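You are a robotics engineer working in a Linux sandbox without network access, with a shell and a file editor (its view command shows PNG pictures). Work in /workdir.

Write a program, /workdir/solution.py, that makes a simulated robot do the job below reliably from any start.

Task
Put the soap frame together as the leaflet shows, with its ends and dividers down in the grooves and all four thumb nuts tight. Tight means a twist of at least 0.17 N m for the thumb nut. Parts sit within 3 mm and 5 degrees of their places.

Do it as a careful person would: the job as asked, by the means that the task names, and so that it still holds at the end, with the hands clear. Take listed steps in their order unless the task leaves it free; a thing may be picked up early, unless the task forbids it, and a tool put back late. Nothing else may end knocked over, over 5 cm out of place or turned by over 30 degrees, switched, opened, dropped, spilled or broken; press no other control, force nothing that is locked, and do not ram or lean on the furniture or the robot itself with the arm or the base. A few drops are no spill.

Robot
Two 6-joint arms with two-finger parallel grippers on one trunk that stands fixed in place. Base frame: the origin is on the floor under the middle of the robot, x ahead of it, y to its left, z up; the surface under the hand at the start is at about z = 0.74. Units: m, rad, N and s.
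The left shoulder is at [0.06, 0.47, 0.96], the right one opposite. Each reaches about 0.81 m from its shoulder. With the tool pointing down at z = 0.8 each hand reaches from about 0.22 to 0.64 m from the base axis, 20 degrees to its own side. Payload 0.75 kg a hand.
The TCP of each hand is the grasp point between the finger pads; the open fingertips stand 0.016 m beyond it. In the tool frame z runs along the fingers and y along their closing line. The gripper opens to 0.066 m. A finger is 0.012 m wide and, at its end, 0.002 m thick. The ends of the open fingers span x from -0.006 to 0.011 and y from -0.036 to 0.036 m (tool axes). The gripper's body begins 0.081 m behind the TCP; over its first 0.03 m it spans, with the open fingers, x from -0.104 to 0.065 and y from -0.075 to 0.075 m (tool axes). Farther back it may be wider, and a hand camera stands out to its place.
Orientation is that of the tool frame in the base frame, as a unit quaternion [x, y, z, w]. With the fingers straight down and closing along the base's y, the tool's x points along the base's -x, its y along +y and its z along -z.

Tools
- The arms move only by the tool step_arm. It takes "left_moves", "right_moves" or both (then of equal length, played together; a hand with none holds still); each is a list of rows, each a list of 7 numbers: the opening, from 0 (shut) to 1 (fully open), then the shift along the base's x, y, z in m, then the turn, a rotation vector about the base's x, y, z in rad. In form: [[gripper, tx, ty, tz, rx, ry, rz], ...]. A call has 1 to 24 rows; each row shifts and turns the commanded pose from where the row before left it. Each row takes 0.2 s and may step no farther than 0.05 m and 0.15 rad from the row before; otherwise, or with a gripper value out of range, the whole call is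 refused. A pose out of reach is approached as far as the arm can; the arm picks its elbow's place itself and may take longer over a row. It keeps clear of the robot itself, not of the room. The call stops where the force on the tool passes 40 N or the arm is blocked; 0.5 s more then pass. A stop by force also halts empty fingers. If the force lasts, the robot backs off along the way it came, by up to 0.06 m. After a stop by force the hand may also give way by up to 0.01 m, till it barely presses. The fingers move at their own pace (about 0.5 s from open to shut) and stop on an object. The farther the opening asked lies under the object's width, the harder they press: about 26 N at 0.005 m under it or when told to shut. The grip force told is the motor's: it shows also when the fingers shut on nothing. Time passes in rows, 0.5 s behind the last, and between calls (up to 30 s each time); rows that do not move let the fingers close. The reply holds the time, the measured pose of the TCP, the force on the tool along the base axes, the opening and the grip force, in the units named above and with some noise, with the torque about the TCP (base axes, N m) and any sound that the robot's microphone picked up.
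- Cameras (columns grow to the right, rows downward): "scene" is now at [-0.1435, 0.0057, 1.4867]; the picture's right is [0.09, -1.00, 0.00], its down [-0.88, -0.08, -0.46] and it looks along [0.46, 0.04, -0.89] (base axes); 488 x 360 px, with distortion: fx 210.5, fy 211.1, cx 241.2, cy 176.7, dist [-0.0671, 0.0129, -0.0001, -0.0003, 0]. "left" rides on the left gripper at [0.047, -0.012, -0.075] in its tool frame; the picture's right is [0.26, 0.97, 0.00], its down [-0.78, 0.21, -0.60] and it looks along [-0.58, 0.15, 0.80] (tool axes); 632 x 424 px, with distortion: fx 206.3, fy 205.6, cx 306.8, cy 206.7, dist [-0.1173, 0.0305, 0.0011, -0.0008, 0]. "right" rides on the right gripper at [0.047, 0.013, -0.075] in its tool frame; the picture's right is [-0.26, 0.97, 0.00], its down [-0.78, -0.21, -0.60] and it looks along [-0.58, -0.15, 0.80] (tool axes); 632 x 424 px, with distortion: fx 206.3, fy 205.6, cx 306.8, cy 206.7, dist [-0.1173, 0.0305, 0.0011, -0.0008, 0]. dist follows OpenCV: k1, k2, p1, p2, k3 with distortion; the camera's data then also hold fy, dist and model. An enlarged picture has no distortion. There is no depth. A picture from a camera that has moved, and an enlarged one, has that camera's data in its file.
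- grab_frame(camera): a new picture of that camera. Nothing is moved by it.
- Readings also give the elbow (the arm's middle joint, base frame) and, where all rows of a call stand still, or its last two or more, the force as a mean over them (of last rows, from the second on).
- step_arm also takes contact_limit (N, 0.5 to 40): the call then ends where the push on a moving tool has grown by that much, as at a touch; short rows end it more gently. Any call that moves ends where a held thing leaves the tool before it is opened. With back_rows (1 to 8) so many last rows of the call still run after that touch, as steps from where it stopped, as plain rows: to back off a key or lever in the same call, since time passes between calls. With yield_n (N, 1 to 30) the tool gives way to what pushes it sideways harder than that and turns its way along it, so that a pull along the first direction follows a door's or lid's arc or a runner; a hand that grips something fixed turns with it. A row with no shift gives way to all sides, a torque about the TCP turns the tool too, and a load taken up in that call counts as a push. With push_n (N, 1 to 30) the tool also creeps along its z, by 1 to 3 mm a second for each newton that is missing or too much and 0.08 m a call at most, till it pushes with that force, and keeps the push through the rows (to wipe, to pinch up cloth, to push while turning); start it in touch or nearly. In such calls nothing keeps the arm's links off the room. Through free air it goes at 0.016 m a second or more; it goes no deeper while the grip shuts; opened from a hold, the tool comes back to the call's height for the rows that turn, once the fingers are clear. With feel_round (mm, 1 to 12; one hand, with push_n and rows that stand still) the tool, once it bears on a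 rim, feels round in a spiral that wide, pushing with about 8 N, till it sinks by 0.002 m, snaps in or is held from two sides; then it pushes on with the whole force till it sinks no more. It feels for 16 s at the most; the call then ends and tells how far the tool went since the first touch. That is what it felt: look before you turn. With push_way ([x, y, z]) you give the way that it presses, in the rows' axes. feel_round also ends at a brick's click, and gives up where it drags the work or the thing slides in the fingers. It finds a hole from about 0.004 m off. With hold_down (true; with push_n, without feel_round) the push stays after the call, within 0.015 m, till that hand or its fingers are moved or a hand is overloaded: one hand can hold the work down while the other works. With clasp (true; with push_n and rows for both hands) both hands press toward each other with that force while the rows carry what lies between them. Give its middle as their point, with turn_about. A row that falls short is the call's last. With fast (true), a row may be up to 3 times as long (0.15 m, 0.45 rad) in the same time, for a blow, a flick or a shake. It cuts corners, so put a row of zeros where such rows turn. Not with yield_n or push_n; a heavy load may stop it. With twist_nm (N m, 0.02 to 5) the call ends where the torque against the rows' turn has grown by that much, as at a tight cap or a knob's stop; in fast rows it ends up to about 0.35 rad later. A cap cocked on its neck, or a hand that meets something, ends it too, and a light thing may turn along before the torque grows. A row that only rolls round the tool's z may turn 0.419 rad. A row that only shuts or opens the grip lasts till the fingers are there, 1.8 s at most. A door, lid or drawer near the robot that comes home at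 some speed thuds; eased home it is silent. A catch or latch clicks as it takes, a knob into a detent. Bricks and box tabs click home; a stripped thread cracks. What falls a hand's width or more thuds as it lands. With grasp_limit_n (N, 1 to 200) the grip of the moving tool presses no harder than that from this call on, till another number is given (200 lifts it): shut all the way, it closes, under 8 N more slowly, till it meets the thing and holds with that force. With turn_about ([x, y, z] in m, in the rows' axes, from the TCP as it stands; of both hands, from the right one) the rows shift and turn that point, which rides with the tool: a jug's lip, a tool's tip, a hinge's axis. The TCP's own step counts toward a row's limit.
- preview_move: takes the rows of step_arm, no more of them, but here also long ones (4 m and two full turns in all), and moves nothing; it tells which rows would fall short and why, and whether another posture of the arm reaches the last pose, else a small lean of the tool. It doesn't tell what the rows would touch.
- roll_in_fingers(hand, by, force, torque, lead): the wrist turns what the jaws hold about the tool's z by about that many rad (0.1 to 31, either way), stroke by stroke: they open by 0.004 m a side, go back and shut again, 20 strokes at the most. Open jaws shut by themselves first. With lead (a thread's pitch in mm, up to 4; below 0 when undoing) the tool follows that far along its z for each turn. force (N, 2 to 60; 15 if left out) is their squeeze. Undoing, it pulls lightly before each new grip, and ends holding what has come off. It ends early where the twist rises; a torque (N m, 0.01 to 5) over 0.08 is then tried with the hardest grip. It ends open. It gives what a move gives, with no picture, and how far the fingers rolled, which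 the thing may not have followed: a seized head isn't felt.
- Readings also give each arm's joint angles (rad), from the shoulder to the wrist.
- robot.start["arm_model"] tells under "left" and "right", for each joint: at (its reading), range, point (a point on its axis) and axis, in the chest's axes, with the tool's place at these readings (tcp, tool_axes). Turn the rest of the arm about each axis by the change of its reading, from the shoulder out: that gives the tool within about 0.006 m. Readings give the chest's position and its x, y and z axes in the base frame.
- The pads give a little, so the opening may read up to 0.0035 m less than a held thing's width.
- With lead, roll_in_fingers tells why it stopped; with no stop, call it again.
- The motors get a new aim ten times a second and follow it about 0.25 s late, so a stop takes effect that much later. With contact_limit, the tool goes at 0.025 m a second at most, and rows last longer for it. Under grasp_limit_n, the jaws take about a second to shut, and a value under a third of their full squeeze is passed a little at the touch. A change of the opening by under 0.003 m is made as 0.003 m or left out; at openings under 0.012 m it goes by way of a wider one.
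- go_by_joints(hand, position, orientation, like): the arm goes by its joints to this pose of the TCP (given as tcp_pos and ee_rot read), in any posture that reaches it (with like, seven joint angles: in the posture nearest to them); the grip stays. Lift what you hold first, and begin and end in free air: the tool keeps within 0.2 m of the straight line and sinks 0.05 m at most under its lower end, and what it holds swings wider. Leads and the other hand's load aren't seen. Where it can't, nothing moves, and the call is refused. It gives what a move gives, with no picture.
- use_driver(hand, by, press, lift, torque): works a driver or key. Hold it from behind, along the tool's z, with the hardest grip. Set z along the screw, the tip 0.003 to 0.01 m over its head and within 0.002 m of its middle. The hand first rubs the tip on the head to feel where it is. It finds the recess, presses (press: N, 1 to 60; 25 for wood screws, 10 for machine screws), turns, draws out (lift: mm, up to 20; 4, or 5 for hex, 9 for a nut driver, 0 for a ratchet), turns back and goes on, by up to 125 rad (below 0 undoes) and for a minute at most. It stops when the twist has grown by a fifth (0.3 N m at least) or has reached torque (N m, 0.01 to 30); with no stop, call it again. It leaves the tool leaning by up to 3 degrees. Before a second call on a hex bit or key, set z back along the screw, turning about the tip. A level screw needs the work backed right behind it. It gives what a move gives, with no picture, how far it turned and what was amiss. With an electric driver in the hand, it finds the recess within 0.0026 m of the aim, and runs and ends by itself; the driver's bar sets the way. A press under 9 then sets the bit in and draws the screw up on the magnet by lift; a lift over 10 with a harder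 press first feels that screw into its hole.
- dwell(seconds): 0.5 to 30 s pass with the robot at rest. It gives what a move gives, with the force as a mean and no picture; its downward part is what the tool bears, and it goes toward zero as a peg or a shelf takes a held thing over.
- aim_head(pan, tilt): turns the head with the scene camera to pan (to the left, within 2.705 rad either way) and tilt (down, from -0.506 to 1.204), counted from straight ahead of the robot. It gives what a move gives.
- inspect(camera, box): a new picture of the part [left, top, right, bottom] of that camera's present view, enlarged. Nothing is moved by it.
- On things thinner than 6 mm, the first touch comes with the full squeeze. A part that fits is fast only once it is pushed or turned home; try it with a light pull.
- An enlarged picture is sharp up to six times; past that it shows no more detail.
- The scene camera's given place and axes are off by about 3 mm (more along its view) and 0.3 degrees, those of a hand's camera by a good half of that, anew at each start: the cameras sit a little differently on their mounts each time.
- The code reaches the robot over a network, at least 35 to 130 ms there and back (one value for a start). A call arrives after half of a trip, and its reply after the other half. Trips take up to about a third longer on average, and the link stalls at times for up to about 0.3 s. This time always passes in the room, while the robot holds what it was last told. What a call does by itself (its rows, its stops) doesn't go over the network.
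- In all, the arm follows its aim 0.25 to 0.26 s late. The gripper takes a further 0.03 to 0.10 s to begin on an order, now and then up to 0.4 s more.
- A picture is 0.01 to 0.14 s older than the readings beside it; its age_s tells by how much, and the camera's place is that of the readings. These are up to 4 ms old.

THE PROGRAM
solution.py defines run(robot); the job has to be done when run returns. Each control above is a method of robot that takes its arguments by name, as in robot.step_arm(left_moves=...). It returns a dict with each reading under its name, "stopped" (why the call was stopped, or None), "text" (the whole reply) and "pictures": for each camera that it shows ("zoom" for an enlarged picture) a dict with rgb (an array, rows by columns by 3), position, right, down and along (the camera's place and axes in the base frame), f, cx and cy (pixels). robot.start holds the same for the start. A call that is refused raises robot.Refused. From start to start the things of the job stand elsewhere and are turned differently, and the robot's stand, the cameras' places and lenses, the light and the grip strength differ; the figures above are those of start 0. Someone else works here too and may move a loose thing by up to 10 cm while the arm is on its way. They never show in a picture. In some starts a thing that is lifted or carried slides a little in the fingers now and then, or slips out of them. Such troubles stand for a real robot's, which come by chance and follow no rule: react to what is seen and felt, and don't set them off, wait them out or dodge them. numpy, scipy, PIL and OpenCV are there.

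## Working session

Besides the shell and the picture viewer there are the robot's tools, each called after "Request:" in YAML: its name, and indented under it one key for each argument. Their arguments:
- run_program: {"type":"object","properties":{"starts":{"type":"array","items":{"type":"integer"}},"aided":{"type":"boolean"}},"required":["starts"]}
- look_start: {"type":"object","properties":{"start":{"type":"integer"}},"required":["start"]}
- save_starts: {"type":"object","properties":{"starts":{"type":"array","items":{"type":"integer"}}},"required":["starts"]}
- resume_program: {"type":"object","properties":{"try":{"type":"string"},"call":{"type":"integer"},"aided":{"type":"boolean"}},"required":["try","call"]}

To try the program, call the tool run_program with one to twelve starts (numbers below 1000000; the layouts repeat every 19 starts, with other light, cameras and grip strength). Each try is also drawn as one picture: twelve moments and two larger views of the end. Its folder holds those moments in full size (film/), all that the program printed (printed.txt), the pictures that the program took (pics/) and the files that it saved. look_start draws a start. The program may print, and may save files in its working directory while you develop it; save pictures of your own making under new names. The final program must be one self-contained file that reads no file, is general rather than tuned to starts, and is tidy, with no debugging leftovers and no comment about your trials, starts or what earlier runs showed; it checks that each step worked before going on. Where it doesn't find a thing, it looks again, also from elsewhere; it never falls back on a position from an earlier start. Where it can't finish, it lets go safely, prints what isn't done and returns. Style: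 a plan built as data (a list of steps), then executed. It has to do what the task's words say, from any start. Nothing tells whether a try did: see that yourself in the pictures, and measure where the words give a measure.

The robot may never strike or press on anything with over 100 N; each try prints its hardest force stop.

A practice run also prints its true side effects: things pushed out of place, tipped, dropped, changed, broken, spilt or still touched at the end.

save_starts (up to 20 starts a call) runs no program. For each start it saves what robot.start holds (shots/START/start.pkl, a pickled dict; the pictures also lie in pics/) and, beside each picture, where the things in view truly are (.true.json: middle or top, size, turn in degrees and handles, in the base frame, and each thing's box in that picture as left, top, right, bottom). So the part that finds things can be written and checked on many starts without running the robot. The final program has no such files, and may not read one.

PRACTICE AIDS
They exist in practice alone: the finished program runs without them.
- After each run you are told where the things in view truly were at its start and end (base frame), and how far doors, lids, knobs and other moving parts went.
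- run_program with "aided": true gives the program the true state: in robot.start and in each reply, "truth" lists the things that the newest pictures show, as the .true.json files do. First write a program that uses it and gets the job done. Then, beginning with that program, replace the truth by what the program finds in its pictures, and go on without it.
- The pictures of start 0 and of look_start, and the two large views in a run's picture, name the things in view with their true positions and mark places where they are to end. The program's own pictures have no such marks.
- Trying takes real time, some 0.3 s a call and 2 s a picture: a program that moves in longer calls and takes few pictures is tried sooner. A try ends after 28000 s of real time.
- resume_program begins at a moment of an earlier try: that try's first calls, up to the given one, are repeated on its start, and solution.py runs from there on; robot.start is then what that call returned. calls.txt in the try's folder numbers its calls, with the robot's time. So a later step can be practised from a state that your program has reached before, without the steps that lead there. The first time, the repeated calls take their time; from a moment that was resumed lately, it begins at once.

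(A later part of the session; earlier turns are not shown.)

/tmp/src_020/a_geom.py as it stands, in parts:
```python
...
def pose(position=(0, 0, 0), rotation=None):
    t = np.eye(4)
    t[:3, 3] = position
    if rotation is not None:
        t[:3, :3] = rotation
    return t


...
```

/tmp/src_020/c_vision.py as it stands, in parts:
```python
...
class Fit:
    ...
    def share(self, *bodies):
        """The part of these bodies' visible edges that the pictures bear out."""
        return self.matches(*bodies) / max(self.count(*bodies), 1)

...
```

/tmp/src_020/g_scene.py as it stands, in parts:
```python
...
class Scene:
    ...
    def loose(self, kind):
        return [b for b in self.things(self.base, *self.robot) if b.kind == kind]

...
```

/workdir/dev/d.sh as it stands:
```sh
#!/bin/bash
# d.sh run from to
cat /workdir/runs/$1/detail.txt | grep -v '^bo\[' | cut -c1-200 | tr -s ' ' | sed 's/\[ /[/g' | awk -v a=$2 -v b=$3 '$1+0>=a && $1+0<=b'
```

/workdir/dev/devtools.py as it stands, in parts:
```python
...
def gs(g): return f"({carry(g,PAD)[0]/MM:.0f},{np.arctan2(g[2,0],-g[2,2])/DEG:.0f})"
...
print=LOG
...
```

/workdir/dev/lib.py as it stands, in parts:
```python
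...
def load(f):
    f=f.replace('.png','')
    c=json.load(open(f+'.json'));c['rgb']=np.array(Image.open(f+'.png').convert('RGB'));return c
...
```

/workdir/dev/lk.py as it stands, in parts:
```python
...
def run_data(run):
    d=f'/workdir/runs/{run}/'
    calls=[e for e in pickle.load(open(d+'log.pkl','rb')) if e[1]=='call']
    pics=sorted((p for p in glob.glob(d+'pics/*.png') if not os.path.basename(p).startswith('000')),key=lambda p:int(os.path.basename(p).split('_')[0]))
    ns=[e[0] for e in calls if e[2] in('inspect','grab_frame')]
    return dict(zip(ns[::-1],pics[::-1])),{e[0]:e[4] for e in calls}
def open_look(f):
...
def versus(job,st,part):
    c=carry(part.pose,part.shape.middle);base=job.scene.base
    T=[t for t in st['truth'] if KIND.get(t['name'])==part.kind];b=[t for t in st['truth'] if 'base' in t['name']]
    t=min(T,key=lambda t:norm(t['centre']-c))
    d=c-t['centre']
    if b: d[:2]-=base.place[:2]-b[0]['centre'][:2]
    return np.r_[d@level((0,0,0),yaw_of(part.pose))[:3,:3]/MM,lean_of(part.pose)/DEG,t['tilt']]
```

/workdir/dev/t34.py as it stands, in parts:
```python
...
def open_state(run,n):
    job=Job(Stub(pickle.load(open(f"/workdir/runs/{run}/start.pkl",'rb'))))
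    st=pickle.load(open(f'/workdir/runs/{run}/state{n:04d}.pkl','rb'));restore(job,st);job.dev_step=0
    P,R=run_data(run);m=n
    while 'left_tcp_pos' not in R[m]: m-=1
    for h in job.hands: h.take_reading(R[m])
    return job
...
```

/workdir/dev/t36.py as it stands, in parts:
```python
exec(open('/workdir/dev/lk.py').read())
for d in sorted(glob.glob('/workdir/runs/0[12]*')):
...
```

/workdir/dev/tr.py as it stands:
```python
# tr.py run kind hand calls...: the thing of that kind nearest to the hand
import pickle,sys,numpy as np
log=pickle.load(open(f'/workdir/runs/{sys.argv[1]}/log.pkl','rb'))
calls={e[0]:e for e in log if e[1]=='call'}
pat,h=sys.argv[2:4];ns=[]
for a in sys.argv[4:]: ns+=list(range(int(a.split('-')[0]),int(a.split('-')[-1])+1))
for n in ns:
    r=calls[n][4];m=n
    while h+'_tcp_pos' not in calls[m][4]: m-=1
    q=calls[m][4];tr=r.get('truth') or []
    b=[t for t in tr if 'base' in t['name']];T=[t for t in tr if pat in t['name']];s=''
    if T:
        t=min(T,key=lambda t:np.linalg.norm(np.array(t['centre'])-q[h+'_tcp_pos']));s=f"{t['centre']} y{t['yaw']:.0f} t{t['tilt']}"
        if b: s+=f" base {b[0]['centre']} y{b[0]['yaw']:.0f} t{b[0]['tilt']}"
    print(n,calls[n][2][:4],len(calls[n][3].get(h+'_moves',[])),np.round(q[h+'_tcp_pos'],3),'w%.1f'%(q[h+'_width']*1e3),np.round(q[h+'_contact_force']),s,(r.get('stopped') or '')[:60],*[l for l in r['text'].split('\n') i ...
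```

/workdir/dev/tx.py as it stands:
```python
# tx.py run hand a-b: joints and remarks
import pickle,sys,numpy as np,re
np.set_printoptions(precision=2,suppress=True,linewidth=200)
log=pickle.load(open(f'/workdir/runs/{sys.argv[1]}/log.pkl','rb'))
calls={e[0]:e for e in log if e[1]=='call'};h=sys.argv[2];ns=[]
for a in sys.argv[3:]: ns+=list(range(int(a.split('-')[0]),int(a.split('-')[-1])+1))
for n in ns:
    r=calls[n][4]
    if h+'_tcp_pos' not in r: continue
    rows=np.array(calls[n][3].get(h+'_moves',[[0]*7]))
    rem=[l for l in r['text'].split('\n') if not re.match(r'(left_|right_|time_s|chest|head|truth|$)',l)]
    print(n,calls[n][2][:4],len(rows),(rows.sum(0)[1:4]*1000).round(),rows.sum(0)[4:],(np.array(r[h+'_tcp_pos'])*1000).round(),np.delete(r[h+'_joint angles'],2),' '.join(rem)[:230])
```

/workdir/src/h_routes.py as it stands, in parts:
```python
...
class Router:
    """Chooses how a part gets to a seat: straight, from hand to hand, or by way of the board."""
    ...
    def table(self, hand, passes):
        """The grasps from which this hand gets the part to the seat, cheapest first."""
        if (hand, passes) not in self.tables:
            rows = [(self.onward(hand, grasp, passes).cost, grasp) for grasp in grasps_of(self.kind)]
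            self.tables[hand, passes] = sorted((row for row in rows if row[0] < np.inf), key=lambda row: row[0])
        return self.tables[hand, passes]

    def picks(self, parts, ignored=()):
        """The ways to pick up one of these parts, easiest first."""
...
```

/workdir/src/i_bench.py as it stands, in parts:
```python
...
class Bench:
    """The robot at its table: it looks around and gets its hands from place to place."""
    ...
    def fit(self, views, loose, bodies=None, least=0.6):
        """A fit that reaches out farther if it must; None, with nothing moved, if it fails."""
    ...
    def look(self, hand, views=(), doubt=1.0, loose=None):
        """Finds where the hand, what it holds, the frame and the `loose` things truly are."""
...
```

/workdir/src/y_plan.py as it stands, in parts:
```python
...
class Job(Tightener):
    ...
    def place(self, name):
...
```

```bash
cd /workdir && cat > /tmp/x.py <<'EOF'
LIB=1;exec(open('/workdir/dev/t34.py').read())
job=open_state('022_start30',116)
for h in job.hands: print(h.name,h.chain.axes[5]@h.chain.tool[:3,2],h.chain.limits.T)
EOF
python3 /tmp/x.py; grep -n "q\[5\]\|)\[5\]\|q\[3\]" src/*.py | cut -c1-150; python3 dev/tr.py 022_start30 side left 122-131 139-146 156-162 172-178| grep step | cut -c1-200; python3 dev/tx.py 022_start30 left 126-128 142-144 158-160 174-176 | sed 's/left joints allow.*//' | tr -s ' '
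```

```text
left -0.999999694911332 [[-3.1 -1.8  0.  -3.1 -1.8 -3.1]
 [ 3.1  1.2  3.1  3.1  2.2  3.1]]
right 0.9999996783288843 [[-3.1 -1.8  0.  -3.1 -1.8 -3.1]
 [ 3.1  1.2  3.1  3.1  2.2  3.1]]
src/h_routes.py:63:             0.3 / (np.pi - abs(q[5])), 0.5 / q[4], q[3] / 1.2)
src/k_nuts.py:16:        return tool @ level((0, 0, 0), hand.joints_at(tool)[5] - WRIST_SWING) @ pose(-X * NUT_OFFSET)
src/k_nuts.py:22:            hand.roll(min(free_turn, hand.q[5] + WRIST_SWING))
src/k_nuts.py:24:        while best < FIRM and barren < 4 and hand.q[5] > -WRIST_SWING + 0.05:
src/k_nuts.py:25:            hand.roll(0.07 if best > SEATING else min(0.25, hand.q[5] + WRIST_SWING))
src/k_nuts.py:29:            if best > SEATING: print(self.link.n, "   q6 %.2f twist %.2f" % (hand.q[5], twist), self.dev_truth("nut"))  # DEV
src/k_nuts.py:70:            hand.roll(hand.q[5] - WRIST_SWING)
122 step 1 [0.341 0.071 0.821] w39.7 [ 2. -3. -6.] [0.346, 0.081, 0.799] y-85 t0 base [0.389, 0.084, 0.795] y95 t0 
123 step 1 [0.343 0.068 0.821] w39.7 [ 2. -4. -6.] [0.346, 0.081, 0.799] y-85 t0 base [0.389, 0.084, 0.795] y95 t0 
124 step 1 [0.343 0.066 0.822] w17.6 [  8. -11.  -0.] [0.347, 0.079, 0.799] y-85 t0 base [0.39, 0.084, 0.795] y95 t0 
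125 step 1 [0.343 0.066 0.822] w17.6 [  8. -11.   1.] [0.347, 0.079, 0.799] y-85 t0 base [0.39, 0.084, 0.795] y95 t0 
126 step 9 [0.346 0.061 0.821] w18.2 [-10.  16.   4.] [0.35, 0.075, 0.799] y-86 t0 base [0.393, 0.079, 0.795] y95 t0 
127 step 1 [0.346 0.061 0.822] w17.9 [ 10. -13.  -0.] [0.35, 0.075, 0.799] y-86 t0 base [0.393, 0.079, 0.795] y95 t0 
128 step 1 [0.346 0.061 0.822] w17.9 [ 3. -6.  2.] [0.35, 0.075, 0.799] y-86 t0 base [0.393, 0.079, 0.795] y95 t0 
129 step 1 [0.348 0.06  0.822] w39.7 [ 0.  0. -2.] [0.35, 0.075, 0.799] y-86 t0 base [0.393, 0.079, 0.795] y95 t0 
130 step 4 [0.35  0.059 0.851] w39.7 [-0. -2. -6.] [0.35, 0.075, 0.799] y-86 t0 base [0.393, 0.079, 0.795] y95 t0 
131 step 2 [0.351 0.057 0.884] w39.7 [ 1. -2. -7.] [0.35, 0.075, 0.799] y-86 t0 base [0.393, 0.079, 0.795] y95 t0 
139 step 5 [0.346 0.064 0.823] w39.7 [ 1. -2.  4.] [0.35, 0.075, 0.799] y-86 t0 base [0.393, 0.079, 0.795] y95 t0 
140 step 1 [0.345 0.064 0.821] w17.6 [ 2. -2.  4.] [0.349, 0.075, 0.799] y-85 t0 base [0.393, 0.079, 0.795] y95 t0 
141 step 1 [0.345 0.064 0.821] w17.6 [ 2. -2.  4.] [0.349, 0.075, 0.799] y-85 t0 base [0.393, 0.079, 0.795] y95 t0 
142 step 9 [0.349 0.06  0.821] w18.6 [-12.  18.   5.] [0.353, 0.072, 0.799] y-87 t0 base [0.396, 0.076, 0.795] y94 t0 
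143 step 1 [0.349 0.06  0.821] w18.2 [ 11. -14.  -4.] [0.353, 0.072, 0.799] y-87 t0 base [0.396, 0.076, 0.795] y94 t0 
144 step 1 [0.349 0.061 0.822] w18.2 [-6.  9. -1.] [0.353, 0.072, 0.8] y-86 t0 base [0.396, 0.076, 0.795] y94 t0 
145 step 1 [0.35  0.06  0.822] w40.0 [ 1. -2. -0.] [0.352, 0.073, 0.799] y-86 t0 base [0.396, 0.076, 0.795] y94 t0 
146 step 4 [0.35  0.058 0.849] w40.0 [ 1. -2. -6.] [0.352, 0.073, 0.799] y-86 t0 base [0.396, 0.076, 0.795] y94 t0 
156 step 1 [0.349 0.06  0.823] w17.6 [ 2. -3.  6.] [0.353, 0.073, 0.799] y-86 t0 base [0.396, 0.076, 0.795] y94 t0 
157 step 1 [0.349 0.06  0.823] w17.6 [ 2. -3.  6.] [0.353, 0.073, 0.799] y-86 t0 base [0.396, 0.076, 0.795] y94 t0 
158 step 6 [0.345 0.051 0.823] w17.6 [-6. 17.  4.] [0.349, 0.064, 0.799] y-85 t0 base [0.393, 0.069, 0.795] y95 t0 
159 step 1 [0.345 0.052 0.823] w17.6 [ 10. -12.  -4.] [0.349, 0.064, 0.799] y-85 t0 base [0.393, 0.069, 0.795] y95 t0 
160 step 1 [0.345 0.052 0.823] w17.6 [ 2. -4. -3.] [0.349, 0.064, 0.799] y-85 t0 base [0.393, 0.069, 0.795] y95 t0 
161 step 1 [0.345 0.052 0.823] w39.7 [ 3. -5. -1.] [0.349, 0.064, 0.799] y-85 t0 base [0.393, 0.069, 0.795] y95 t0 
162 step 4 [0.345 0.051 0.851] w39.7 [ 0. -2. -8.] [0.349, 0.064, 0.799] y-85 t0 base [0.393, 0.069, 0.795] y95 t0 
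172 step 1 [0.346 0.053 0.822] w17.6 [-2.  4.  3.] [0.349, 0.064, 0.799] y-85 t0 base [0.393, 0.069, 0.795] y95 t0 
173 step 1 [0.346 0.053 0.822] w17.6 [-3.  5.  4.] [0.349, 0.064, 0.799] y-85 t0 base [0.393, 0.069, 0.795] y95 t0 
174 step 6 [0.342 0.042 0.821] w17.6 [-5. 16.  4.] [0.345, 0.055, 0.799] y-84 t0 base [0.39, 0.06, 0.795] y96 t0 
175 step 1 [0.342 0.042 0.821] w17.6 [  8. -10.  -4.] [0.345, 0.055, 0.799] y-84 t0 base [0.39, 0.06, 0.795] y96 t0 
176 step 1 [0.342 0.042 0.821] w17.6 [ 1. -2. -2.] [0.345, 0.055, 0.799] y-84 t0 base [0.39, 0.06, 0.795] y96 t0 
177 step 1 [0.342 0.042 0.821] w39.7 [-1.  2. -2.] [0.345, 0.055, 0.799] y-84 t0 base [0.39, 0.06, 0.795] y96 t0 
178 step 4 [0.342 0.042 0.849] w39.7 [ 1. -2. -7.] [0.345, 0.055, 0.799] y-84 t0 base [0.39, 0.06, 0.795] y96 t0 
126 step 9 [ -3. -15. -11.] [ 0.01 0. -0.18] [346. 61. 821.] [ 0.96 0.64 1.43 0.01 1.03 -0.6 ] 
127 step 1 [0. 8. 9.] [-0.01 0. 0.08] [346. 61. 822.] [ 0.96 0.64 1.44 0.01 1.02 -0.57] 
128 step 1 [ 4. 0. -4.] [0. 0. 0.02] [346. 61. 822.] [ 0.96 0.64 1.44 0.01 1.01 -0.56] 
142 step 9 [ 2. -14. 3.] [ 0. -0.01 -0.18] [349. 60. 821.] [ 0.96 0.67 1.39 0. 1.07 -0.62] 
143 step 1 [-1. 8. 8.] [0. 0. 0.06] [349. 60. 821.] [ 0.96 0.67 1.39 0. 1.07 -0.61] 
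144 step 1 [ 4. 0. -4.] [0.01 0.01 0.01] [349. 61. 822.] [ 0.95 0.67 1.38 0. 1.08 -0.6 ] 
158 step 6 [-19. -25. 4.] [-0.01 -0. -0.01] [345. 51. 823.] [ 0.97 0.67 1.38 -0.01 1.06 -0.47] 
159 step 1 [12. 11. 10.] [-0.01 -0.01 0.03] [345. 52. 823.] [ 0.98 0.66 1.38 -0.01 1.06 -0.47] 
160 step 1 [ 4. 1. -5.] [0.01 0.01 0. ] [345. 52. 823.] [ 0.97 0.66 1.38 -0.01 1.05 -0.47] 
174 step 6 [-17. -24. 3.] [-0. -0. 0.] [342. 42. 821.] [ 0.99 0.69 1.35 -0.01 1.07 -0.43] 
175 step 1 [12. 10. 11.] [-0.01 -0.01 0.03] [342. 42. 821.] [ 0.99 0.68 1.35 -0.01 1.07 -0.43] 
176 step 1 [ 4. 1. -6.] [ 0.01 0.01 -0. ] [342. 42. 821.] [ 0.99 0.68 1.35 -0.01 1.07 -0.43] 
```

```bash
cd /workdir && dev/d.sh 022_start27 295 345 | cut -c1-330; python3 dev/tr.py 022_start27 divider right 297-310 322 | cut -c1-200
```

```text
295 look r derr [0.1 0.3 0.1 -0.1 0. -0.1] sh 0.92 divider:0.74
295 left at [-1.6 0.6 0.3 -0.1 -0.3 -0.4]
295 t0 pick right 12 (-28,-60)
300 look r derr [4. 1.4 4.9 3.6 -0.5 -0.5] sh 0.83 divider:0.81
302 look r derr [-0.7 -1.2 -0.5 0.4 0.3 0. ] sh 0.89 divider:0.81
305 place third divider: the right arm was stopped: stopped in row 1 (right hand): the force on the tool passed its limit at 40 N (the readings are from after the stop); the commanded pose is now the 
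317 survey lost [] leaflet [721.8 108.1] -84
317 t0 pick right 12 (-28,-60)
320 look r derr [0.2 1.2 0.4 -0.3 -0.1 -0. ] sh 0.81 divider:0.53
322 place third divider: the divider is not seen where it was thought to be
334 survey lost [] leaflet [721.8 108.1] -84
334 t0 pick right 12 (-28,-60)
339 look r derr [-0.3 -0.1 -0.2 -0.2 -0.2 0.1] sh 0.89 divider:0.88
343 look r derr [-0.4 -0.5 -0.9 0.3 0.1 -0.2] sh 0.88 divider:0.84
297 step 24 [ 0.347 -0.136  0.917] w25.8 [15. 12. -3.] [0.305, -0.151, 0.779] y-90 t0 base [0.361, 0.116, 0.795] y-170 t0 
298 step 12 [ 0.312 -0.234  0.951] w25.8 [14.  7. -4.] [0.305, -0.151, 0.779] y-90 t0 base [0.361, 0.116, 0.795] y-170 t0 
299 step 5 [ 0.37  -0.18   0.846] w25.8 [-18. -10.   3.] [0.305, -0.151, 0.779] y-90 t0 base [0.361, 0.116, 0.795] y-170 t0 
300 grab 0 [ 0.37  -0.18   0.846] w25.8 [-18. -10.   3.] [0.305, -0.151, 0.779] y-90 t0 base [0.361, 0.116, 0.795] y-170 t0 
301 step 2 [ 0.352 -0.162  0.818] w25.8 [5. 3. 7.] [0.303, -0.151, 0.779] y-90 t0 base [0.361, 0.116, 0.795] y-170 t0 
302 grab 0 [ 0.352 -0.162  0.818] w25.8 [5. 3. 7.] [0.303, -0.151, 0.779] y-90 t0 base [0.361, 0.116, 0.795] y-170 t0 
303 step 4 [ 0.348 -0.156  0.812] w25.8 [18.  6. 16.] [0.298, -0.148, 0.779] y-90 t7 base [0.361, 0.116, 0.795] y-170 t0 
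304 step 1 [ 0.348 -0.154  0.811] w26.1 [25.  6. 23.] [0.297, -0.148, 0.779] y-90 t9 base [0.361, 0.116, 0.795] y-170 t0 
305 step 1 [ 0.342 -0.157  0.799] w25.8 [ 1. -1. -7.] [0.295, -0.154, 0.779] y-90 t6 base [0.361, 0.116, 0.795] y-170 t0 stopped in row 1 (right hand): the force on the tool passed 
306 step 4 [ 0.348 -0.153  0.838] w25.8 [14.  9. -8.] [0.295, -0.154, 0.779] y-90 t6 base [0.361, 0.116, 0.795] y-170 t0 
307 step 4 [ 0.352 -0.149  0.911] w25.8 [ 0.  0. -6.] [0.295, -0.154, 0.779] y-90 t6 base [0.361, 0.116, 0.795] y-170 t0 
308 step 24 [ 0.26  -0.587  1.055] w25.8 [ 7. -3.  6.] [0.295, -0.154, 0.779] y-90 t6 base [0.361, 0.116, 0.795] y-170 t0 
309 step 1 [ 0.253 -0.592  1.055] w25.8 [ 8. -3.  6.] [0.295, -0.154, 0.779] y-90 t6 base [0.361, 0.116, 0.795] y-170 t0 
310 go_b 0 [ 0.252 -0.592  1.055] w25.8 [ 8. -3.  6.] [0.295, -0.154, 0.779] y-90 t6 base [0.361, 0.116, 0.795] y-170 t0 
322 grab 0 [ 0.359 -0.166  0.814] w25.8 [-11.  -7.   4.] [0.295, -0.154, 0.779] y-90 t6 base [0.361, 0.116, 0.795] y-170 t0 
```

```bash
cd /workdir/runs/022_start27 && python3 -c "
import cv2,numpy as np
I=[cv2.imread(f)[:424,:632] for f in ('fit0300.jpg','fit0302.jpg','fit0339.jpg','fit0343.jpg')]
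cv2.imwrite('/tmp/lk/a.jpg',np.vstack([np.hstack(I[:2]),np.hstack(I[2:])]))"; cd /workdir; python3 dev/tx.py 022_start27 right 297-305 335-348 | sed 's/right joints allow.*//' | tr -s ' ' | cut -c1-200
```

```text
297 step 24 [ -6. -242. -45.] [ 0.53 -0.34 2.83] [ 347. -136. 917.] [ 0.65 0.66 1.21 0.48 1.75 -0.95] 
298 step 12 [-36. -99. 29.] [1.09 0.26 1.02] [ 312. -234. 951.] [ 0.48 0.57 1.46 0.54 2.04 -2.61] 
299 step 5 [ 60. 57. -112.] [-0. 0.02 0.01] [ 370. -180. 846.] [ 0.52 1.02 0.98 0.58 2.05 -2.56] 
301 step 2 [-20. 15. -31.] [-0.06 -0.03 0.01] [ 352. -162. 818.] [ 0.58 1.04 1.02 0.56 1.96 -2.54] 
303 step 4 [-18. 15. -17.] [-0. -0. -0.01] [ 348. -156. 812.] [ 0.58 1.03 1.06 0.59 1.91 -2.55] 
304 step 1 [-13. 5. -9.] [-0.03 -0.01 0.03] [ 348. -154. 811.] [ 0.58 1.03 1.06 0.59 1.9 -2.54] 
305 step 1 [-12. 2. -8.] [-0.03 0.01 0.03] [ 342. -157. 799.] [ 0.59 1.04 1.08 0.58 1.89 -2.53] 
335 step 24 [ 147. 402. -167.] [1.33 0.35 2.68] [ 389. -196. 875.] [ 0.47 0.91 1.04 0.55 2. -2.41] 
336 step 2 [-18. 27. -20.] [0.11 0.05 0.14] [ 370. -169. 856.] [ 0.54 0.99 0.97 0.58 2.03 -2.53] 
340 step 3 [-16. 12. -41.] [0.05 0.01 0.02] [ 357. -156. 818.] [ 0.57 1.05 1. 0.59 1.95 -2.61] 
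344 step 5 [-27. 4. -6.] [ 0.01 -0.02 0. ] [ 327. -154. 800.] [ 0.6 1.01 1.17 0.6 1.84 -2.65] 
345 step 1 [ 0. -1. 1.] [-0. -0. -0.] [ 326. -155. 800.] [ 0.6 1. 1.17 0.6 1.84 -2.66] 
346 step 1 [2. 2. 2.] [ 0. -0. -0.01] [ 328. -154. 802.] [ 0.6 0.99 1.18 0.6 1.83 -2.66] 
347 step 1 [0. 0. 0.] [0. 0. 0.] [ 328. -154. 802.] [ 0.6 0.99 1.18 0.6 1.83 -2.65] 
348 step 1 [0. 0. 0.] [0. 0. 0.] [ 328. -154. 802.] [ 0.6 0.99 1.18 0.6 1.83 -2.65] 
```

View /tmp/lk/a.jpg

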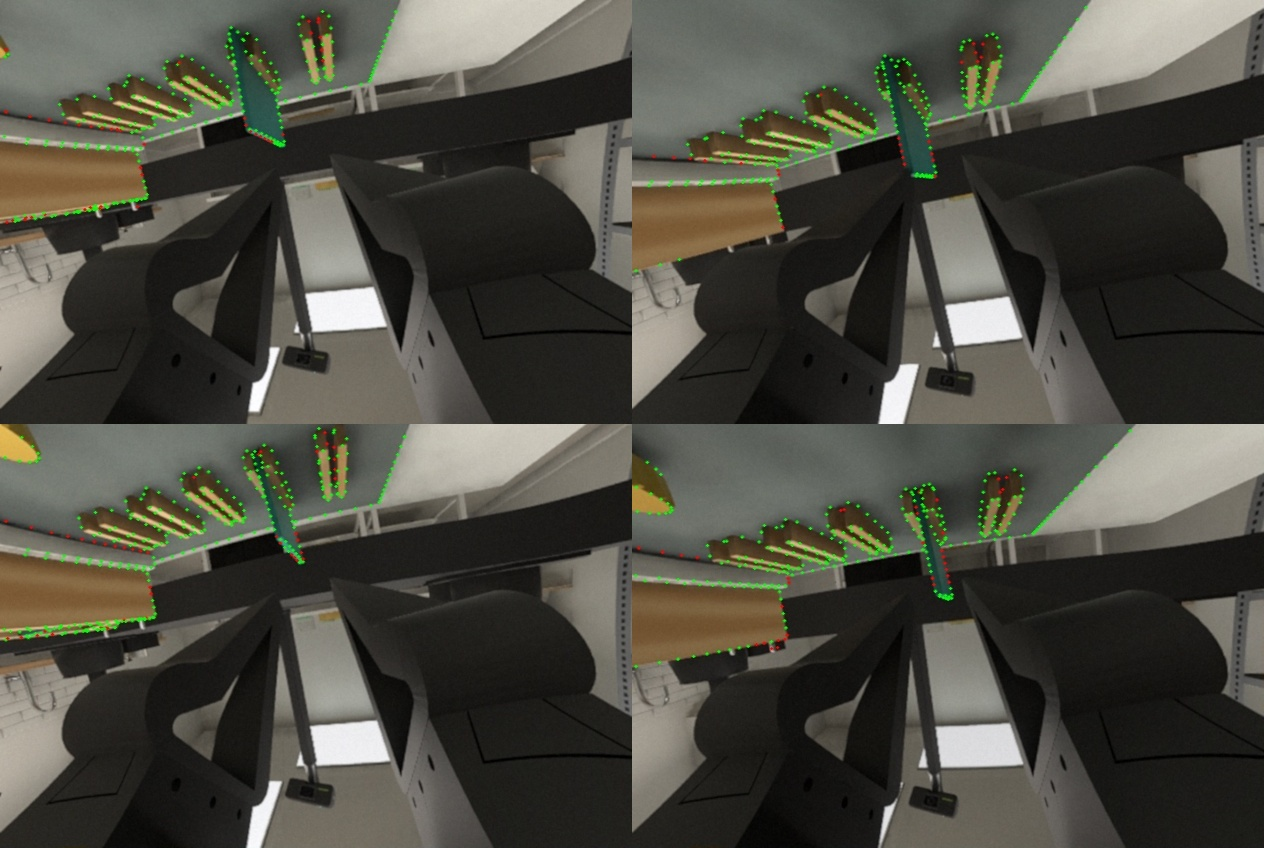

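```bash
cd /workdir && dev/d.sh 022_start33 298 412 | grep -v -e down -e seen\ \\[ | cut -c1-150; grep '^bo\[' runs/022_start33/detail.txt | sed -n '2p;$p' | tr -s ' '; python3 dev/tr.py 022_start33 divider right 303-307 320-333 | grep -v insp | cut -c1-120; cat > /tmp/x.py <<'EOF'
LIB=1;exec(open('/workdir/dev/t34.py').read())
job=open_state('022_start33',485)
for p in job.scene.parts:
    if p.kind=='divider': print(p in job.scene.lost,p.parent and p.parent.kind,p.place*1000,p.pose[:3,2]*100)
print([t for t in run_data('022_start33')[1][484]['truth'] if t['name']=='divider'])
r=Router(job.hands,job.scene,job.scene.seats['third divider'])
for h in job.hands: print(h.name,[(round(c),gs(g)) for c,g in r.table(h,0)])
print([(round(p.cost),gs(p.arguments[3])) for p in r.picks(job.scene.loose('divider'))])
EOF
OMP_NUM_THREADS=1 python3 /tmp/x.py
```

```text
300 look r derr [0.1 -0.8 1.7 -0.1 -0. -0.1] sh 0.92 divider:0.67
300 left at [-0.4 0.5 0.5 -0.1 -0.2 -0.4]
300 t0 pick right 13 (-28,-60)
305 look r derr [0.4 -1. -3.1 -1.1 0.3 1.3] sh 0.86 divider:0.75
307 place second divider: the divider is not seen where it was thought to be
319 survey lost [] leaflet [768.8 60. ] -94
319 t0 pick right 13 (-28,-60)
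322 look r derr [-1. 0.3 -0.3 0.2 0. -0.8] sh 0.81 divider:0.90
324 look r derr [0.7 -0.5 0.5 -0.1 0.3 0.7] sh 0.69 divider:0.78
333 t376 hand_over right 7 (10,0)
338 look r derr [-1.4 1.7 2.2 1.6 -0.8 -0.9] sh 0.96
340 look l derr [-1.2 -2.2 -4.3 0.6 -0.6 -1.1] sh 0.90 hand:0.81 pads:[0.4 0.4 -3. 0.6 0.7 0.2]0.81
342 look l derr [-0.2 -0.3 -0.2 -0.2 -0.1 -0.3] sh 0.82 hand:0.54 pads:[2.2 0.8 -3.1 -0.1 9.8 -1.2]0.54
350 t398 insert left 1 (9,-1)
355 look l derr [0.9 3.8 2.8 -0.1 0.7 1. ] sh 0.94
355 place second divider: the divider has slipped in the left fingers
366 survey lost [] leaflet [768.8 60. ] -94
369 look l derr [-0.1 1.4 0.4 0. 0. 0.1] sh 0.93
369 t0 insert left 3 (7,10)
373 look l derr [-0.4 -1.4 0.5 -0.4 0.1 0.1] sh 0.92
377 look l derr [0.2 0.5 -0.1 0.1 -0.1 -0.2] sh 0.91
379 settled in 1 [0.9 -0.2 63.5 -0.1 -0.3 0.2] sunk [-0.2 -0.5 55.4 -0.1 0.3 0.2]
382 look l derr [0.1 -0.1 0.3 -0.1 -0. -0. ] sh 0.90
394 look l derr [-0.2 0.1 -0.2 0.1 0.1 -0. ] sh 0.89 divider:0.66
394 left at [-0.3 0.7 0.1 -0.1 -0.1 -0.2]
394 t0 slide_base left 3 
396 look l derr [0.8 0.1 -0.7 0.2 0.1 -0.2] sh 0.93
398 look l derr [0.4 -0.1 0.2 -0.1 0.1 -0.3] sh 0.91
410 look l derr [-0.8 0.2 -0.1 0. -0.1 -0.1] sh 0.94 base:0.93
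410 slid, off by [-13.1 0.8 -0. 0. 0. -3. ]
410 place third divider: no divider is found that an arm can bring to its seat
bo[432.8 59.9 749. ]y-91t0s1.00 ba[386.4 61. 749. ]y43t0s0.99 di[ 215.6 -245. 767.5]y-46t101s0.00 nu[ 388. -387.1 740. ]y-85t0s1.00 nu[ 440.1 -137. 749. ]y-57t0s1.00 nu[ 541.2 -191.9 749. ]y-48t0s0.94 nu[ 520.5 -352.7 749. ]y-175t0s0.96
bo[432.8 59.9 749. ]y-91t0s1.00 ba[378.7 79.1 749. ]y50t0s0.99 di[ 215.6 -245. 767.5]y-46t101s0.00 nu[ 387.9 -387. 740. ]y-85t0s0.98 nu[ 440.1 -136.9 749. ]y-57t0s1.00 nu[ 540.8 -191.8 749. ]y-48t0s0.92 nu[ 520.7 -352.8 749. ]y-175t0s0.96
303 step 9 [ 0.309 -0.336  0.947] w25.9 [12.  4. -4.] [0.347, -0.307, 0.779] y-90 t0 base [0.383, 0.061, 0.795] y-136 t0
304 step 5 [ 0.388 -0.296  0.841] w25.9 [-12.  -5.   4.] [0.347, -0.307, 0.779] y-90 t0 base [0.383, 0.061, 0.795] y-136
305 grab 0 [ 0.388 -0.296  0.841] w25.9 [-12.  -5.   4.] [0.347, -0.307, 0.779] y-90 t0 base [0.383, 0.061, 0.795] y-136
306 step 2 [ 0.393 -0.274  0.824] w25.4 [-14.  -8.   7.] [0.348, -0.259, 0.78] y-90 t6 base [0.383, 0.061, 0.795] y-136 
307 grab 0 [ 0.393 -0.274  0.824] w25.4 [-14.  -8.   7.] [0.348, -0.259, 0.78] y-90 t6 base [0.383, 0.061, 0.795] y-136 
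320 step 24 [ 0.459 -0.344  0.877] w25.9 [-18.  -3.   2.] [0.347, -0.307, 0.779] y-90 t0 base [0.383, 0.061, 0.795] y-13
321 step 2 [ 0.455 -0.336  0.869] w25.9 [-15.  -3.   3.] [0.347, -0.307, 0.779] y-90 t0 base [0.383, 0.061, 0.795] y-136
322 grab 0 [ 0.455 -0.336  0.869] w25.9 [-15.  -3.   3.] [0.347, -0.307, 0.779] y-90 t0 base [0.383, 0.061, 0.795] y-136
323 step 3 [ 0.402 -0.325  0.844] w25.9 [16.  4. -6.] [0.347, -0.307, 0.779] y-90 t0 base [0.383, 0.061, 0.795] y-136 t0
324 grab 0 [ 0.402 -0.325  0.844] w25.9 [16.  4. -6.] [0.347, -0.307, 0.779] y-90 t0 base [0.383, 0.061, 0.795] y-136 t0
325 step 7 [ 0.376 -0.312  0.824] w25.9 [1. 1. 4.] [0.347, -0.307, 0.779] y-90 t0 base [0.383, 0.061, 0.795] y-136 t0 
326 step 1 [ 0.372 -0.308  0.812] w25.9 [-11.  -3.   4.] [0.347, -0.307, 0.779] y-90 t0 base [0.383, 0.061, 0.795] y-136
327 step 1 [ 0.377 -0.309  0.805] w25.9 [-12.  -3.   3.] [0.347, -0.307, 0.779] y-90 t0 base [0.383, 0.061, 0.795] y-136
328 step 1 [ 0.378 -0.307  0.804] w25.9 [-12.  -3.   4.] [0.347, -0.307, 0.779] y-90 t0 base [0.383, 0.061, 0.795] y-136
329 step 1 [ 0.383 -0.307  0.806] w25.9 [ 2.  0. -6.] [0.347, -0.307, 0.779] y-90 t0 base [0.383, 0.061, 0.795] y-136 t0
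330 step 1 [ 0.385 -0.308  0.806] w2.7 [ 4.  0. -1.] [0.348, -0.307, 0.779] y-91 t0 base [0.383, 0.061, 0.795] y-136 t0 
331 step 1 [ 0.385 -0.308  0.806] w2.7 [4. 0. 0.] [0.348, -0.307, 0.779] y-91 t0 base [0.383, 0.061, 0.795] y-136 t0 
332 step 4 [ 0.388 -0.309  0.849] w2.7 [13.  4. -8.] [0.352, -0.308, 0.821] y-93 t3 base [0.383, 0.061, 0.795] y-136 t0 
333 step 5 [ 0.365 -0.331  0.937] w2.7 [14.  4. -5.] [0.33, -0.33, 0.909] y-96 t6 base [0.383, 0.061, 0.795] y-136 t0 
False base [349.4  44.2 769. ] [  0.2   0.2 100. ]
False None [ 215.6 -245.   767.5] [-42.8  88.5 -18.5]
False base [378.9  79.5 769. ] [  0.2   0.2 100. ]
[{'name': 'divider', 'centre': [0.346, 0.045, 0.799], 'size': [0.004, 0.078, 0.06], 'yaw': -130.0, 'tilt': 0, 'foot_top_z': [0.769, 0.829]}, {'name': 'divider', 'centre': [0.348, -0.259, 0.779], 'size': [0.004, 0.078, 0.06], 'yaw': -90.0, 'tilt': 6, 'foot_top_z': [0.749, 0.809]}, {'name': 'divider', 'centre': [0.376, 0.08, 0.799], 'size': [0.004, 0.078, 0.06], 'yaw': 50.0, 'tilt': 0, 'foot_top_z': [0.769, 0.829]}]
left [(1, '(0,0)'), (1, '(-10,12)'), (1, '(-10,0)'), (1, '(0,12)'), (1, '(0,-12)'), (1, '(10,-12)'), (1, '(10,0)'), (2, '(-19,12)'), (2, '(-10,-12)'), (2, '(-10,24)'), (2, '(10,12)'), (2, '(19,-12)'), (2, '(10,-24)'), (2, '(-19,24)'), (3, '(0,-24)'), (3, '(19,-24)'), (3, '(-19,0)'), (3, '(0,24)'), (4, '(-19,30)'), (5, '(10,-30)'), (5, '(19,0)'), (5, '(19,-30)'), (5, '(-10,-24)'), (6, '(0,-30)'), (6, '(-10,30)'), (14, '(-19,-12)'), (14, '(10,24)')]
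right []
[]
```

```bash
cd /workdir && dev/d.sh 022_start35 950 1205 | grep -v -e down -e seen\ \\[ -e survey | sed 's/derr \[[^]]*\]//' | cut -c1-100 | tr '\n' '|'; echo; grep '^bo\[' runs/022_start35/detail.txt | sed -n '2,5p' | tr -s ' ' | cut -c55-; python3 dev/tr.py 022_start35 nut right 960-967 978 988-991 1001 1011-1014 1025 1035-1038 1049 1075 1085 1098 1108 1127 1146 1165 1185| grep -v insp | sed 's/base.*t0//' | cut -c1-120
```

```text
954 look r  sh 0.92 nut:0.91|958 look r  sh 0.82 nut:0.78|967 place fourth nut: the right arm was stopped: stopped in row 1 (right hand): the held thing left |979 t0 pick right 4 (-1,-30)|983 look r  sh 0.87 nut:0.70|987 look r  sh 0.77 nut:0.66|991 place fourth nut: the right fingers shut to 16.0 mm, which does not fit the nut|1002 t0 pick right 4 (-1,-30)|1006 look r  sh 0.78 nut:0.62|1010 look r  sh 0.77 nut:0.64|1014 place fourth nut: the right fingers shut to 16.0 mm, which does not fit the nut|1025 t0 pick right 4 (-1,-30)|1029 look r  sh 0.87 nut:0.67|1033 look r  sh 0.76 nut:0.66|1038 place fourth nut: the right fingers shut to 16.0 mm, which does not fit the nut|1049 t0 pick right 4 (1,30)|1053 look r  sh 0.80 nut:0.77|1057 look r  sh 0.76 nut:0.73|1062 t1153 insert right 3 (2,30)|1069 look r  sh 0.92|1073 look r  sh 0.93|1080 settled in 6 [-0.7 0.3 15.6 -0.2 0.1 0.7] sunk [-2.7 2.1 12.8 -0.3 0.2 0.8]|1080 CAUGHT|1085 look r  sh 0.92|1085 place fourth nut: the nut has slipped in the right fingers|1100 look r  sh 0.84|1100 t0 insert right 6 (5,56)|1104 look r  sh 0.95|1108 look r  sh 0.93|1108 place fourth nut: the nut has slipped in the right fingers|1123 look r  sh 0.84|1127 look r  sh 0.88|1127 place fourth nut: the nut has slipped in the right fingers|1142 look r  sh 0.83|1146 look r  sh 0.84|1146 place fourth nut: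 the nut has slipped in the right fingers|1161 look r  sh 0.85|1165 look r  sh 0.79|1165 place fourth nut: the nut has slipped in the right fingers|1179 look r  sh 0.87|1179 t0 insert right 14 (-7,-90)|1183 look r  sh 0.93|1187 look r  sh 0.89|1191 settled in 3 [0.5 -0. 16.4 -0.2 -0.4 -0.1] sunk [-0.5 1.1 9.2 0.3 0.1 0.1]|1194 look r  sh 0.89|1201 look r  sh 0.91 nut:0.81|1201 left at [0.6 -0.1 6.1 -0.6 -0.9 -0.1]|
-122t0s1.00 nu[ 575.5 -148.6 749. ]y96t0s0.98
-122t0s1.00 nu[ 575.7 -163.4 750.3]y81t4s0.89
-122t0s1.00 nu[ 578. -181.2 749. ]y-151t0s0.96
y-122t0s1.00 nu[ 583.5 -165.1 754.3]y-65t46s0.87
960 step 1 [ 0.546 -0.15   0.768] w46.0 [-3. -2. -3.] [0.548, -0.149, 0.757] y136 t0  
961 step 1 [ 0.545 -0.154  0.767] w46.0 [ 0.  1. -4.] [0.548, -0.149, 0.757] y136 t0  
962 step 1 [ 0.544 -0.151  0.767] w46.0 [ 4.  2. -5.] [0.548, -0.149, 0.757] y136 t0  
963 step 1 [ 0.544 -0.15   0.767] w46.0 [ 2. -1. -6.] [0.548, -0.149, 0.757] y136 t0  
964 step 1 [ 0.544 -0.15   0.767] w23.2 [-4. -0.  0.] [0.548, -0.148, 0.758] y135 t2  
965 step 1 [ 0.544 -0.15   0.767] w23.2 [-4. -2.  0.] [0.548, -0.148, 0.758] y135 t2  
966 step 4 [ 0.549 -0.151  0.804] w9.9 [ 1.  1. -7.] [0.563, -0.15, 0.76] y116 t50  
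967 step 4 [ 0.55  -0.15   0.807] w0.0 [4. 2. 0.] [0.572, -0.148, 0.761] y89 t90  stopped in row 1 (right hand): the hel
988 step 5 [ 0.572 -0.149  0.77 ] w46.0 [-14.  -8.   4.] [0.572, -0.148, 0.761] y89 t90  
989 step 1 [ 0.573 -0.149  0.77 ] w16.0 [-11.  -5.   4.] [0.575, -0.15, 0.761] y84 t87  
990 step 1 [ 0.573 -0.149  0.77 ] w16.0 [-11.  -6.   5.] [0.575, -0.15, 0.761] y84 t87  
991 step 1 [ 0.572 -0.148  0.771] w46.0 [-12.  -6.   5.] [0.574, -0.162, 0.761] y-98 t90  
1011 step 5 [ 0.575 -0.165  0.77 ] w46.0 [-17.  -7.   2.] [0.574, -0.163, 0.761] y-98 t90  
1012 step 1 [ 0.576 -0.164  0.77 ] w16.0 [-16.  -7.   2.] [0.577, -0.163, 0.762] y-72 t94  
1013 step 1 [ 0.576 -0.164  0.77 ] w16.0 [-16.  -6.   3.] [0.577, -0.163, 0.762] y-72 t94  
1014 step 1 [ 0.576 -0.164  0.771] w46.0 [-18.  -6.   5.] [0.573, -0.179, 0.761] y-99 t90  
1035 step 1 [ 0.576 -0.181  0.77 ] w46.0 [11.  4. -2.] [0.573, -0.18, 0.761] y-99 t90  
1036 step 1 [ 0.574 -0.182  0.77 ] w16.0 [ 3.  2. -1.] [0.575, -0.181, 0.762] y-91 t94  
1037 step 1 [ 0.574 -0.182  0.77 ] w16.0 [ 3.  2. -0.] [0.575, -0.181, 0.762] y-91 t94  
1038 step 1 [ 0.574 -0.182  0.77 ] w46.0 [-2. -1.  1.] [0.574, -0.168, 0.761] y-91 t90  
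1075 step 1 [0.361 0.112 0.865] w24.3 [-1. -3.  2.] [0.37, 0.116, 0.858] y-172 t121  
1085 grab 0 [0.362 0.111 0.864] w24.3 [ 1.  2. -8.] [0.37, 0.115, 0.858] y-173 t121  
1098 step 19 [ 0.339 -0.098  0.978] w24.3 [ -8. -12.  -4.] [0.334, -0.103, 0.968] y-49 t91  
1108 grab 0 [0.365 0.104 0.856] w24.3 [ -9. -13.   3.] [0.37, 0.115, 0.856] y-119 t136  
1127 grab 0 [0.301 0.049 0.801] w24.3 [ -8. -18.   1.] [0.305, 0.047, 0.791] y79 t91  
1146 grab 0 [0.302 0.046 0.802] w24.3 [ -6. -14.   2.] [0.301, 0.043, 0.792] y-41 t78  
1165 grab 0 [ 0.505 -0.11   0.798] w24.3 [-10.  -6.   4.] [0.505, -0.109, 0.788] y-55 t66  
```

```bash
cd /workdir/runs/022_start35 && python3 -c "
import cv2,numpy as np
R=[]
for n in (983,1053,1069,1179):
    I=cv2.imread('fit%04d.jpg'%n)
    R.append(np.hstack([cv2.resize(I[:424,632:],(400,268)),cv2.resize(I[424:784,:488] if len(I)>424 else I[:424,:632],(363,268))]))
cv2.imwrite('/tmp/lk/a.jpg',np.vstack([np.hstack(R[:2]),np.hstack(R[2:])]))"; cd /workdir;  python3 dev/tr.py 022_start35 nut right 1053 1057-1062 1069 1179 1187 1201 1330| sed 's/base.*t0//' | cut -c1-120
```

```text
1053 grab 0 [ 0.554 -0.178  0.848] w46.0 [-12.  -8.   2.] [0.574, -0.168, 0.761] y-91 t90  
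1057 grab 0 [ 0.573 -0.171  0.808] w46.0 [-17. -10.   1.] [0.574, -0.168, 0.761] y-91 t90  
1058 step 5 [ 0.579 -0.167  0.772] w46.0 [-22. -12.   2.] [0.574, -0.168, 0.761] y-91 t90  
1059 step 1 [ 0.579 -0.167  0.772] w24.3 [-17.  -9.   2.] [0.574, -0.167, 0.761] y-90 t90  
1060 step 1 [ 0.579 -0.167  0.772] w24.3 [-18.  -9.   2.] [0.574, -0.167, 0.761] y-90 t90  
1061 step 4 [ 0.58  -0.167  0.8  ] w24.3 [12.  7. -7.] [0.575, -0.167, 0.789] y-90 t90  
1062 step 4 [ 0.572 -0.171  0.871] w24.3 [ 6.  3. -6.] [0.567, -0.172, 0.86] y-89 t90  
1069 grab 0 [0.362 0.108 0.885] w24.3 [0. 2. 4.] [0.37, 0.112, 0.877] y-174 t119  
1179 grab 0 [ 0.338 -0.099  0.976] w22.8 [ -8. -10.  -2.] [0.333, -0.104, 0.964] y-40 t89  
1187 grab 0 [0.362 0.099 0.853] w22.4 [ 10.  11. -11.] [0.372, 0.113, 0.851] y-78 t1  
1201 grab 0 [0.359 0.1   0.901] w45.6 [ 9. 11. -9.] [0.37, 0.114, 0.843] y-77 t0  
1330 dwel 0 [ 0.252 -0.59   1.044] w45.6 [ 7. -3.  2.] [0.442, 0.068, 0.837] y26 t0  
```

View /tmp/lk/a.jpg

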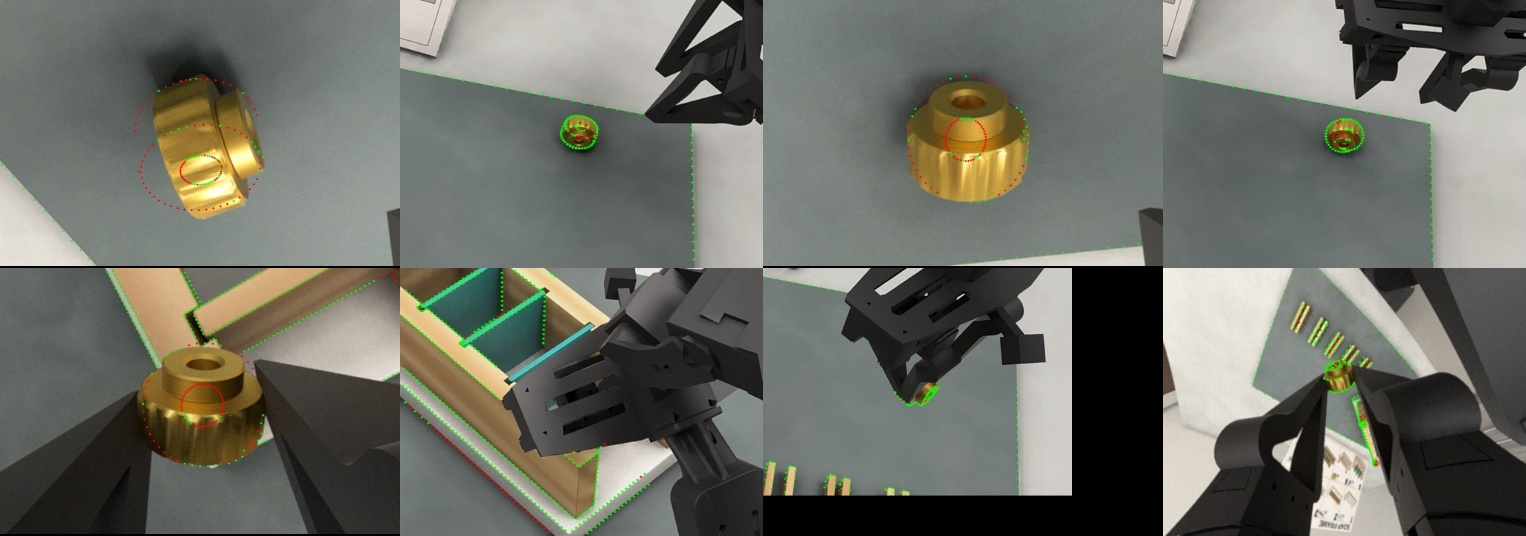

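```bash
cd /workdir && cat > dev/t37.py <<'EOF'
import sys
A=sys.argv[1:]
exec(open('/workdir/dev/lk.py').read())
out=[]
Bench.dev_look=lambda *a:None
for run in A[1:]:
  for f in sorted(glob.glob(f'/workdir/runs/{run}/look*.pkl')):
    st=pickle.load(open(f,'rb'))
    if not any(11<=i<=14 for i in st['loose']) and not (st['B'][st['hand']].get('held') or (0,0))[1] in(11,12,13,14): continue
    job,st,args=open_look(f);hand=args[0];nut=hand.held or list(args[3])[0]
    try: fit=job.look(*args)
    except Setback as e: out.append((run,st['n']+1,'X',str(e)));continue
    i=0;sh={}
    for e in fit.sets:
        m=fit.matched[i:i+len(e.points)];i+=len(e.points);o=e.owner==e.bodies.index(nut)
        sh['head' if e.view.camera is job.head.camera else 'wide' if e.view.dist.any() else 'zoom']=((m*o)@e.worth/max(o@e.worth,1e-6),o@e.worth)
    v=versus(job,st,nut)
    out.append((run,st['n']+1,'held' if hand.held else 'seat' if nut.place[2]>0.8 else 'loose',sh,fit.share(nut),v))
pickle.dump(out,open(A[0],'wb'))
EOF
cat > dev/t38.py <<'EOF'
import pickle,numpy as np
np.set_printoptions(precision=2,suppress=True,linewidth=200)
O=pickle.load(open('/tmp/a.pkl','rb'))+pickle.load(open('/tmp/b.pkl','rb'))
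print([(o[0][-2:],o[1],o[3][4:22]) for o in O if o[2]=='X'])
for k in ('loose','held','seat'):
    R=[o for o in O if o[2]==k and 'zoom' in o[3]]
    good=[o for o in R if abs(o[5][3]-o[5][4])<10];bad=[o for o in R if abs(o[5][3]-o[5][4])>=10]
    print(k,len(good),'zoom',np.percentile([o[3]['zoom'][0] for o in good],[0,2,10,50,90]),'all',np.percentile([o[4] for o in good],[0,2,10,50,90]),'n',np.percentile([o[3]['zoom'][1] for o in good],[0,50]),'tilt err',np.percentile([abs(o[5][3]-o[5][4]) for o in good],[50,90,100]))
    print('  bad',*[f"{o[0][-2:]}:{o[1]}:{o[3]['zoom'][0]:.2f}/{o[4]:.2f}/{o[5][3]:.0f}v{o[5][4]:.0f}" for o in bad])
EOF
export OMP_NUM_THREADS=1; (python3 dev/t37.py /tmp/a.pkl 022_start{21,22,26,27} 020_start1 & python3 dev/t37.py /tmp/b.pkl 022_start{32,34,35,37} 020_start10; wait); python3 dev/t38.py
```

```text
[('21', 602, 'nut is not seen wh'), ('t1', 1015, 'nut is not seen wh'), ('34', 662, 'nut is not seen wh'), ('34', 1049, 'base is no longer '), ('35', 1085, 'nut has slipped in'), ('35', 1100, 'nut has slipped in'), ('35', 1108, 'nut has slipped in'), ('35', 1127, 'nut has slipped in'), ('35', 1146, 'nut has slipped in'), ('35', 1161, 'nut has slipped in'), ('35', 1165, 'nut has slipped in'), ('37', 817, 'nut is not seen wh')]
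loose 99 zoom [0.27 0.33 0.54 0.8  0.9 ] all [0.69 0.75 0.84 0.9  0.95] n [5.92 8.47] tilt err [1.66 2.85 5.52]
  bad t1:988:0.46/0.73/62v90 t1:992:0.34/0.75/63v90 35:983:0.29/0.70/2v90 35:987:0.36/0.66/4v90 35:1006:0.28/0.62/5v90 35:1010:0.42/0.64/6v90 35:1029:0.25/0.67/8v90 35:1033:0.44/0.66/7v90 35:1053:0.38/0.77/37v90 35:1057:0.21/0.73/33v90
held 155 zoom [0.46 0.62 0.71 0.84 0.96] all [0.58 0.63 0.75 0.85 0.92] n [3.98 6.59] tilt err [0.58 1.71 3.73]
  bad t1:1003:0.41/0.53/0v36 35:1069:0.44/0.66/3v119 35:1073:0.44/0.64/0v121 35:1104:0.49/0.68/8v143
seat 40 zoom [0.63 0.63 0.67 0.76 0.85] all [0.6  0.65 0.72 0.79 0.86] n [5.27 8.99] tilt err [0.75 1.36 7.27]
  bad
```

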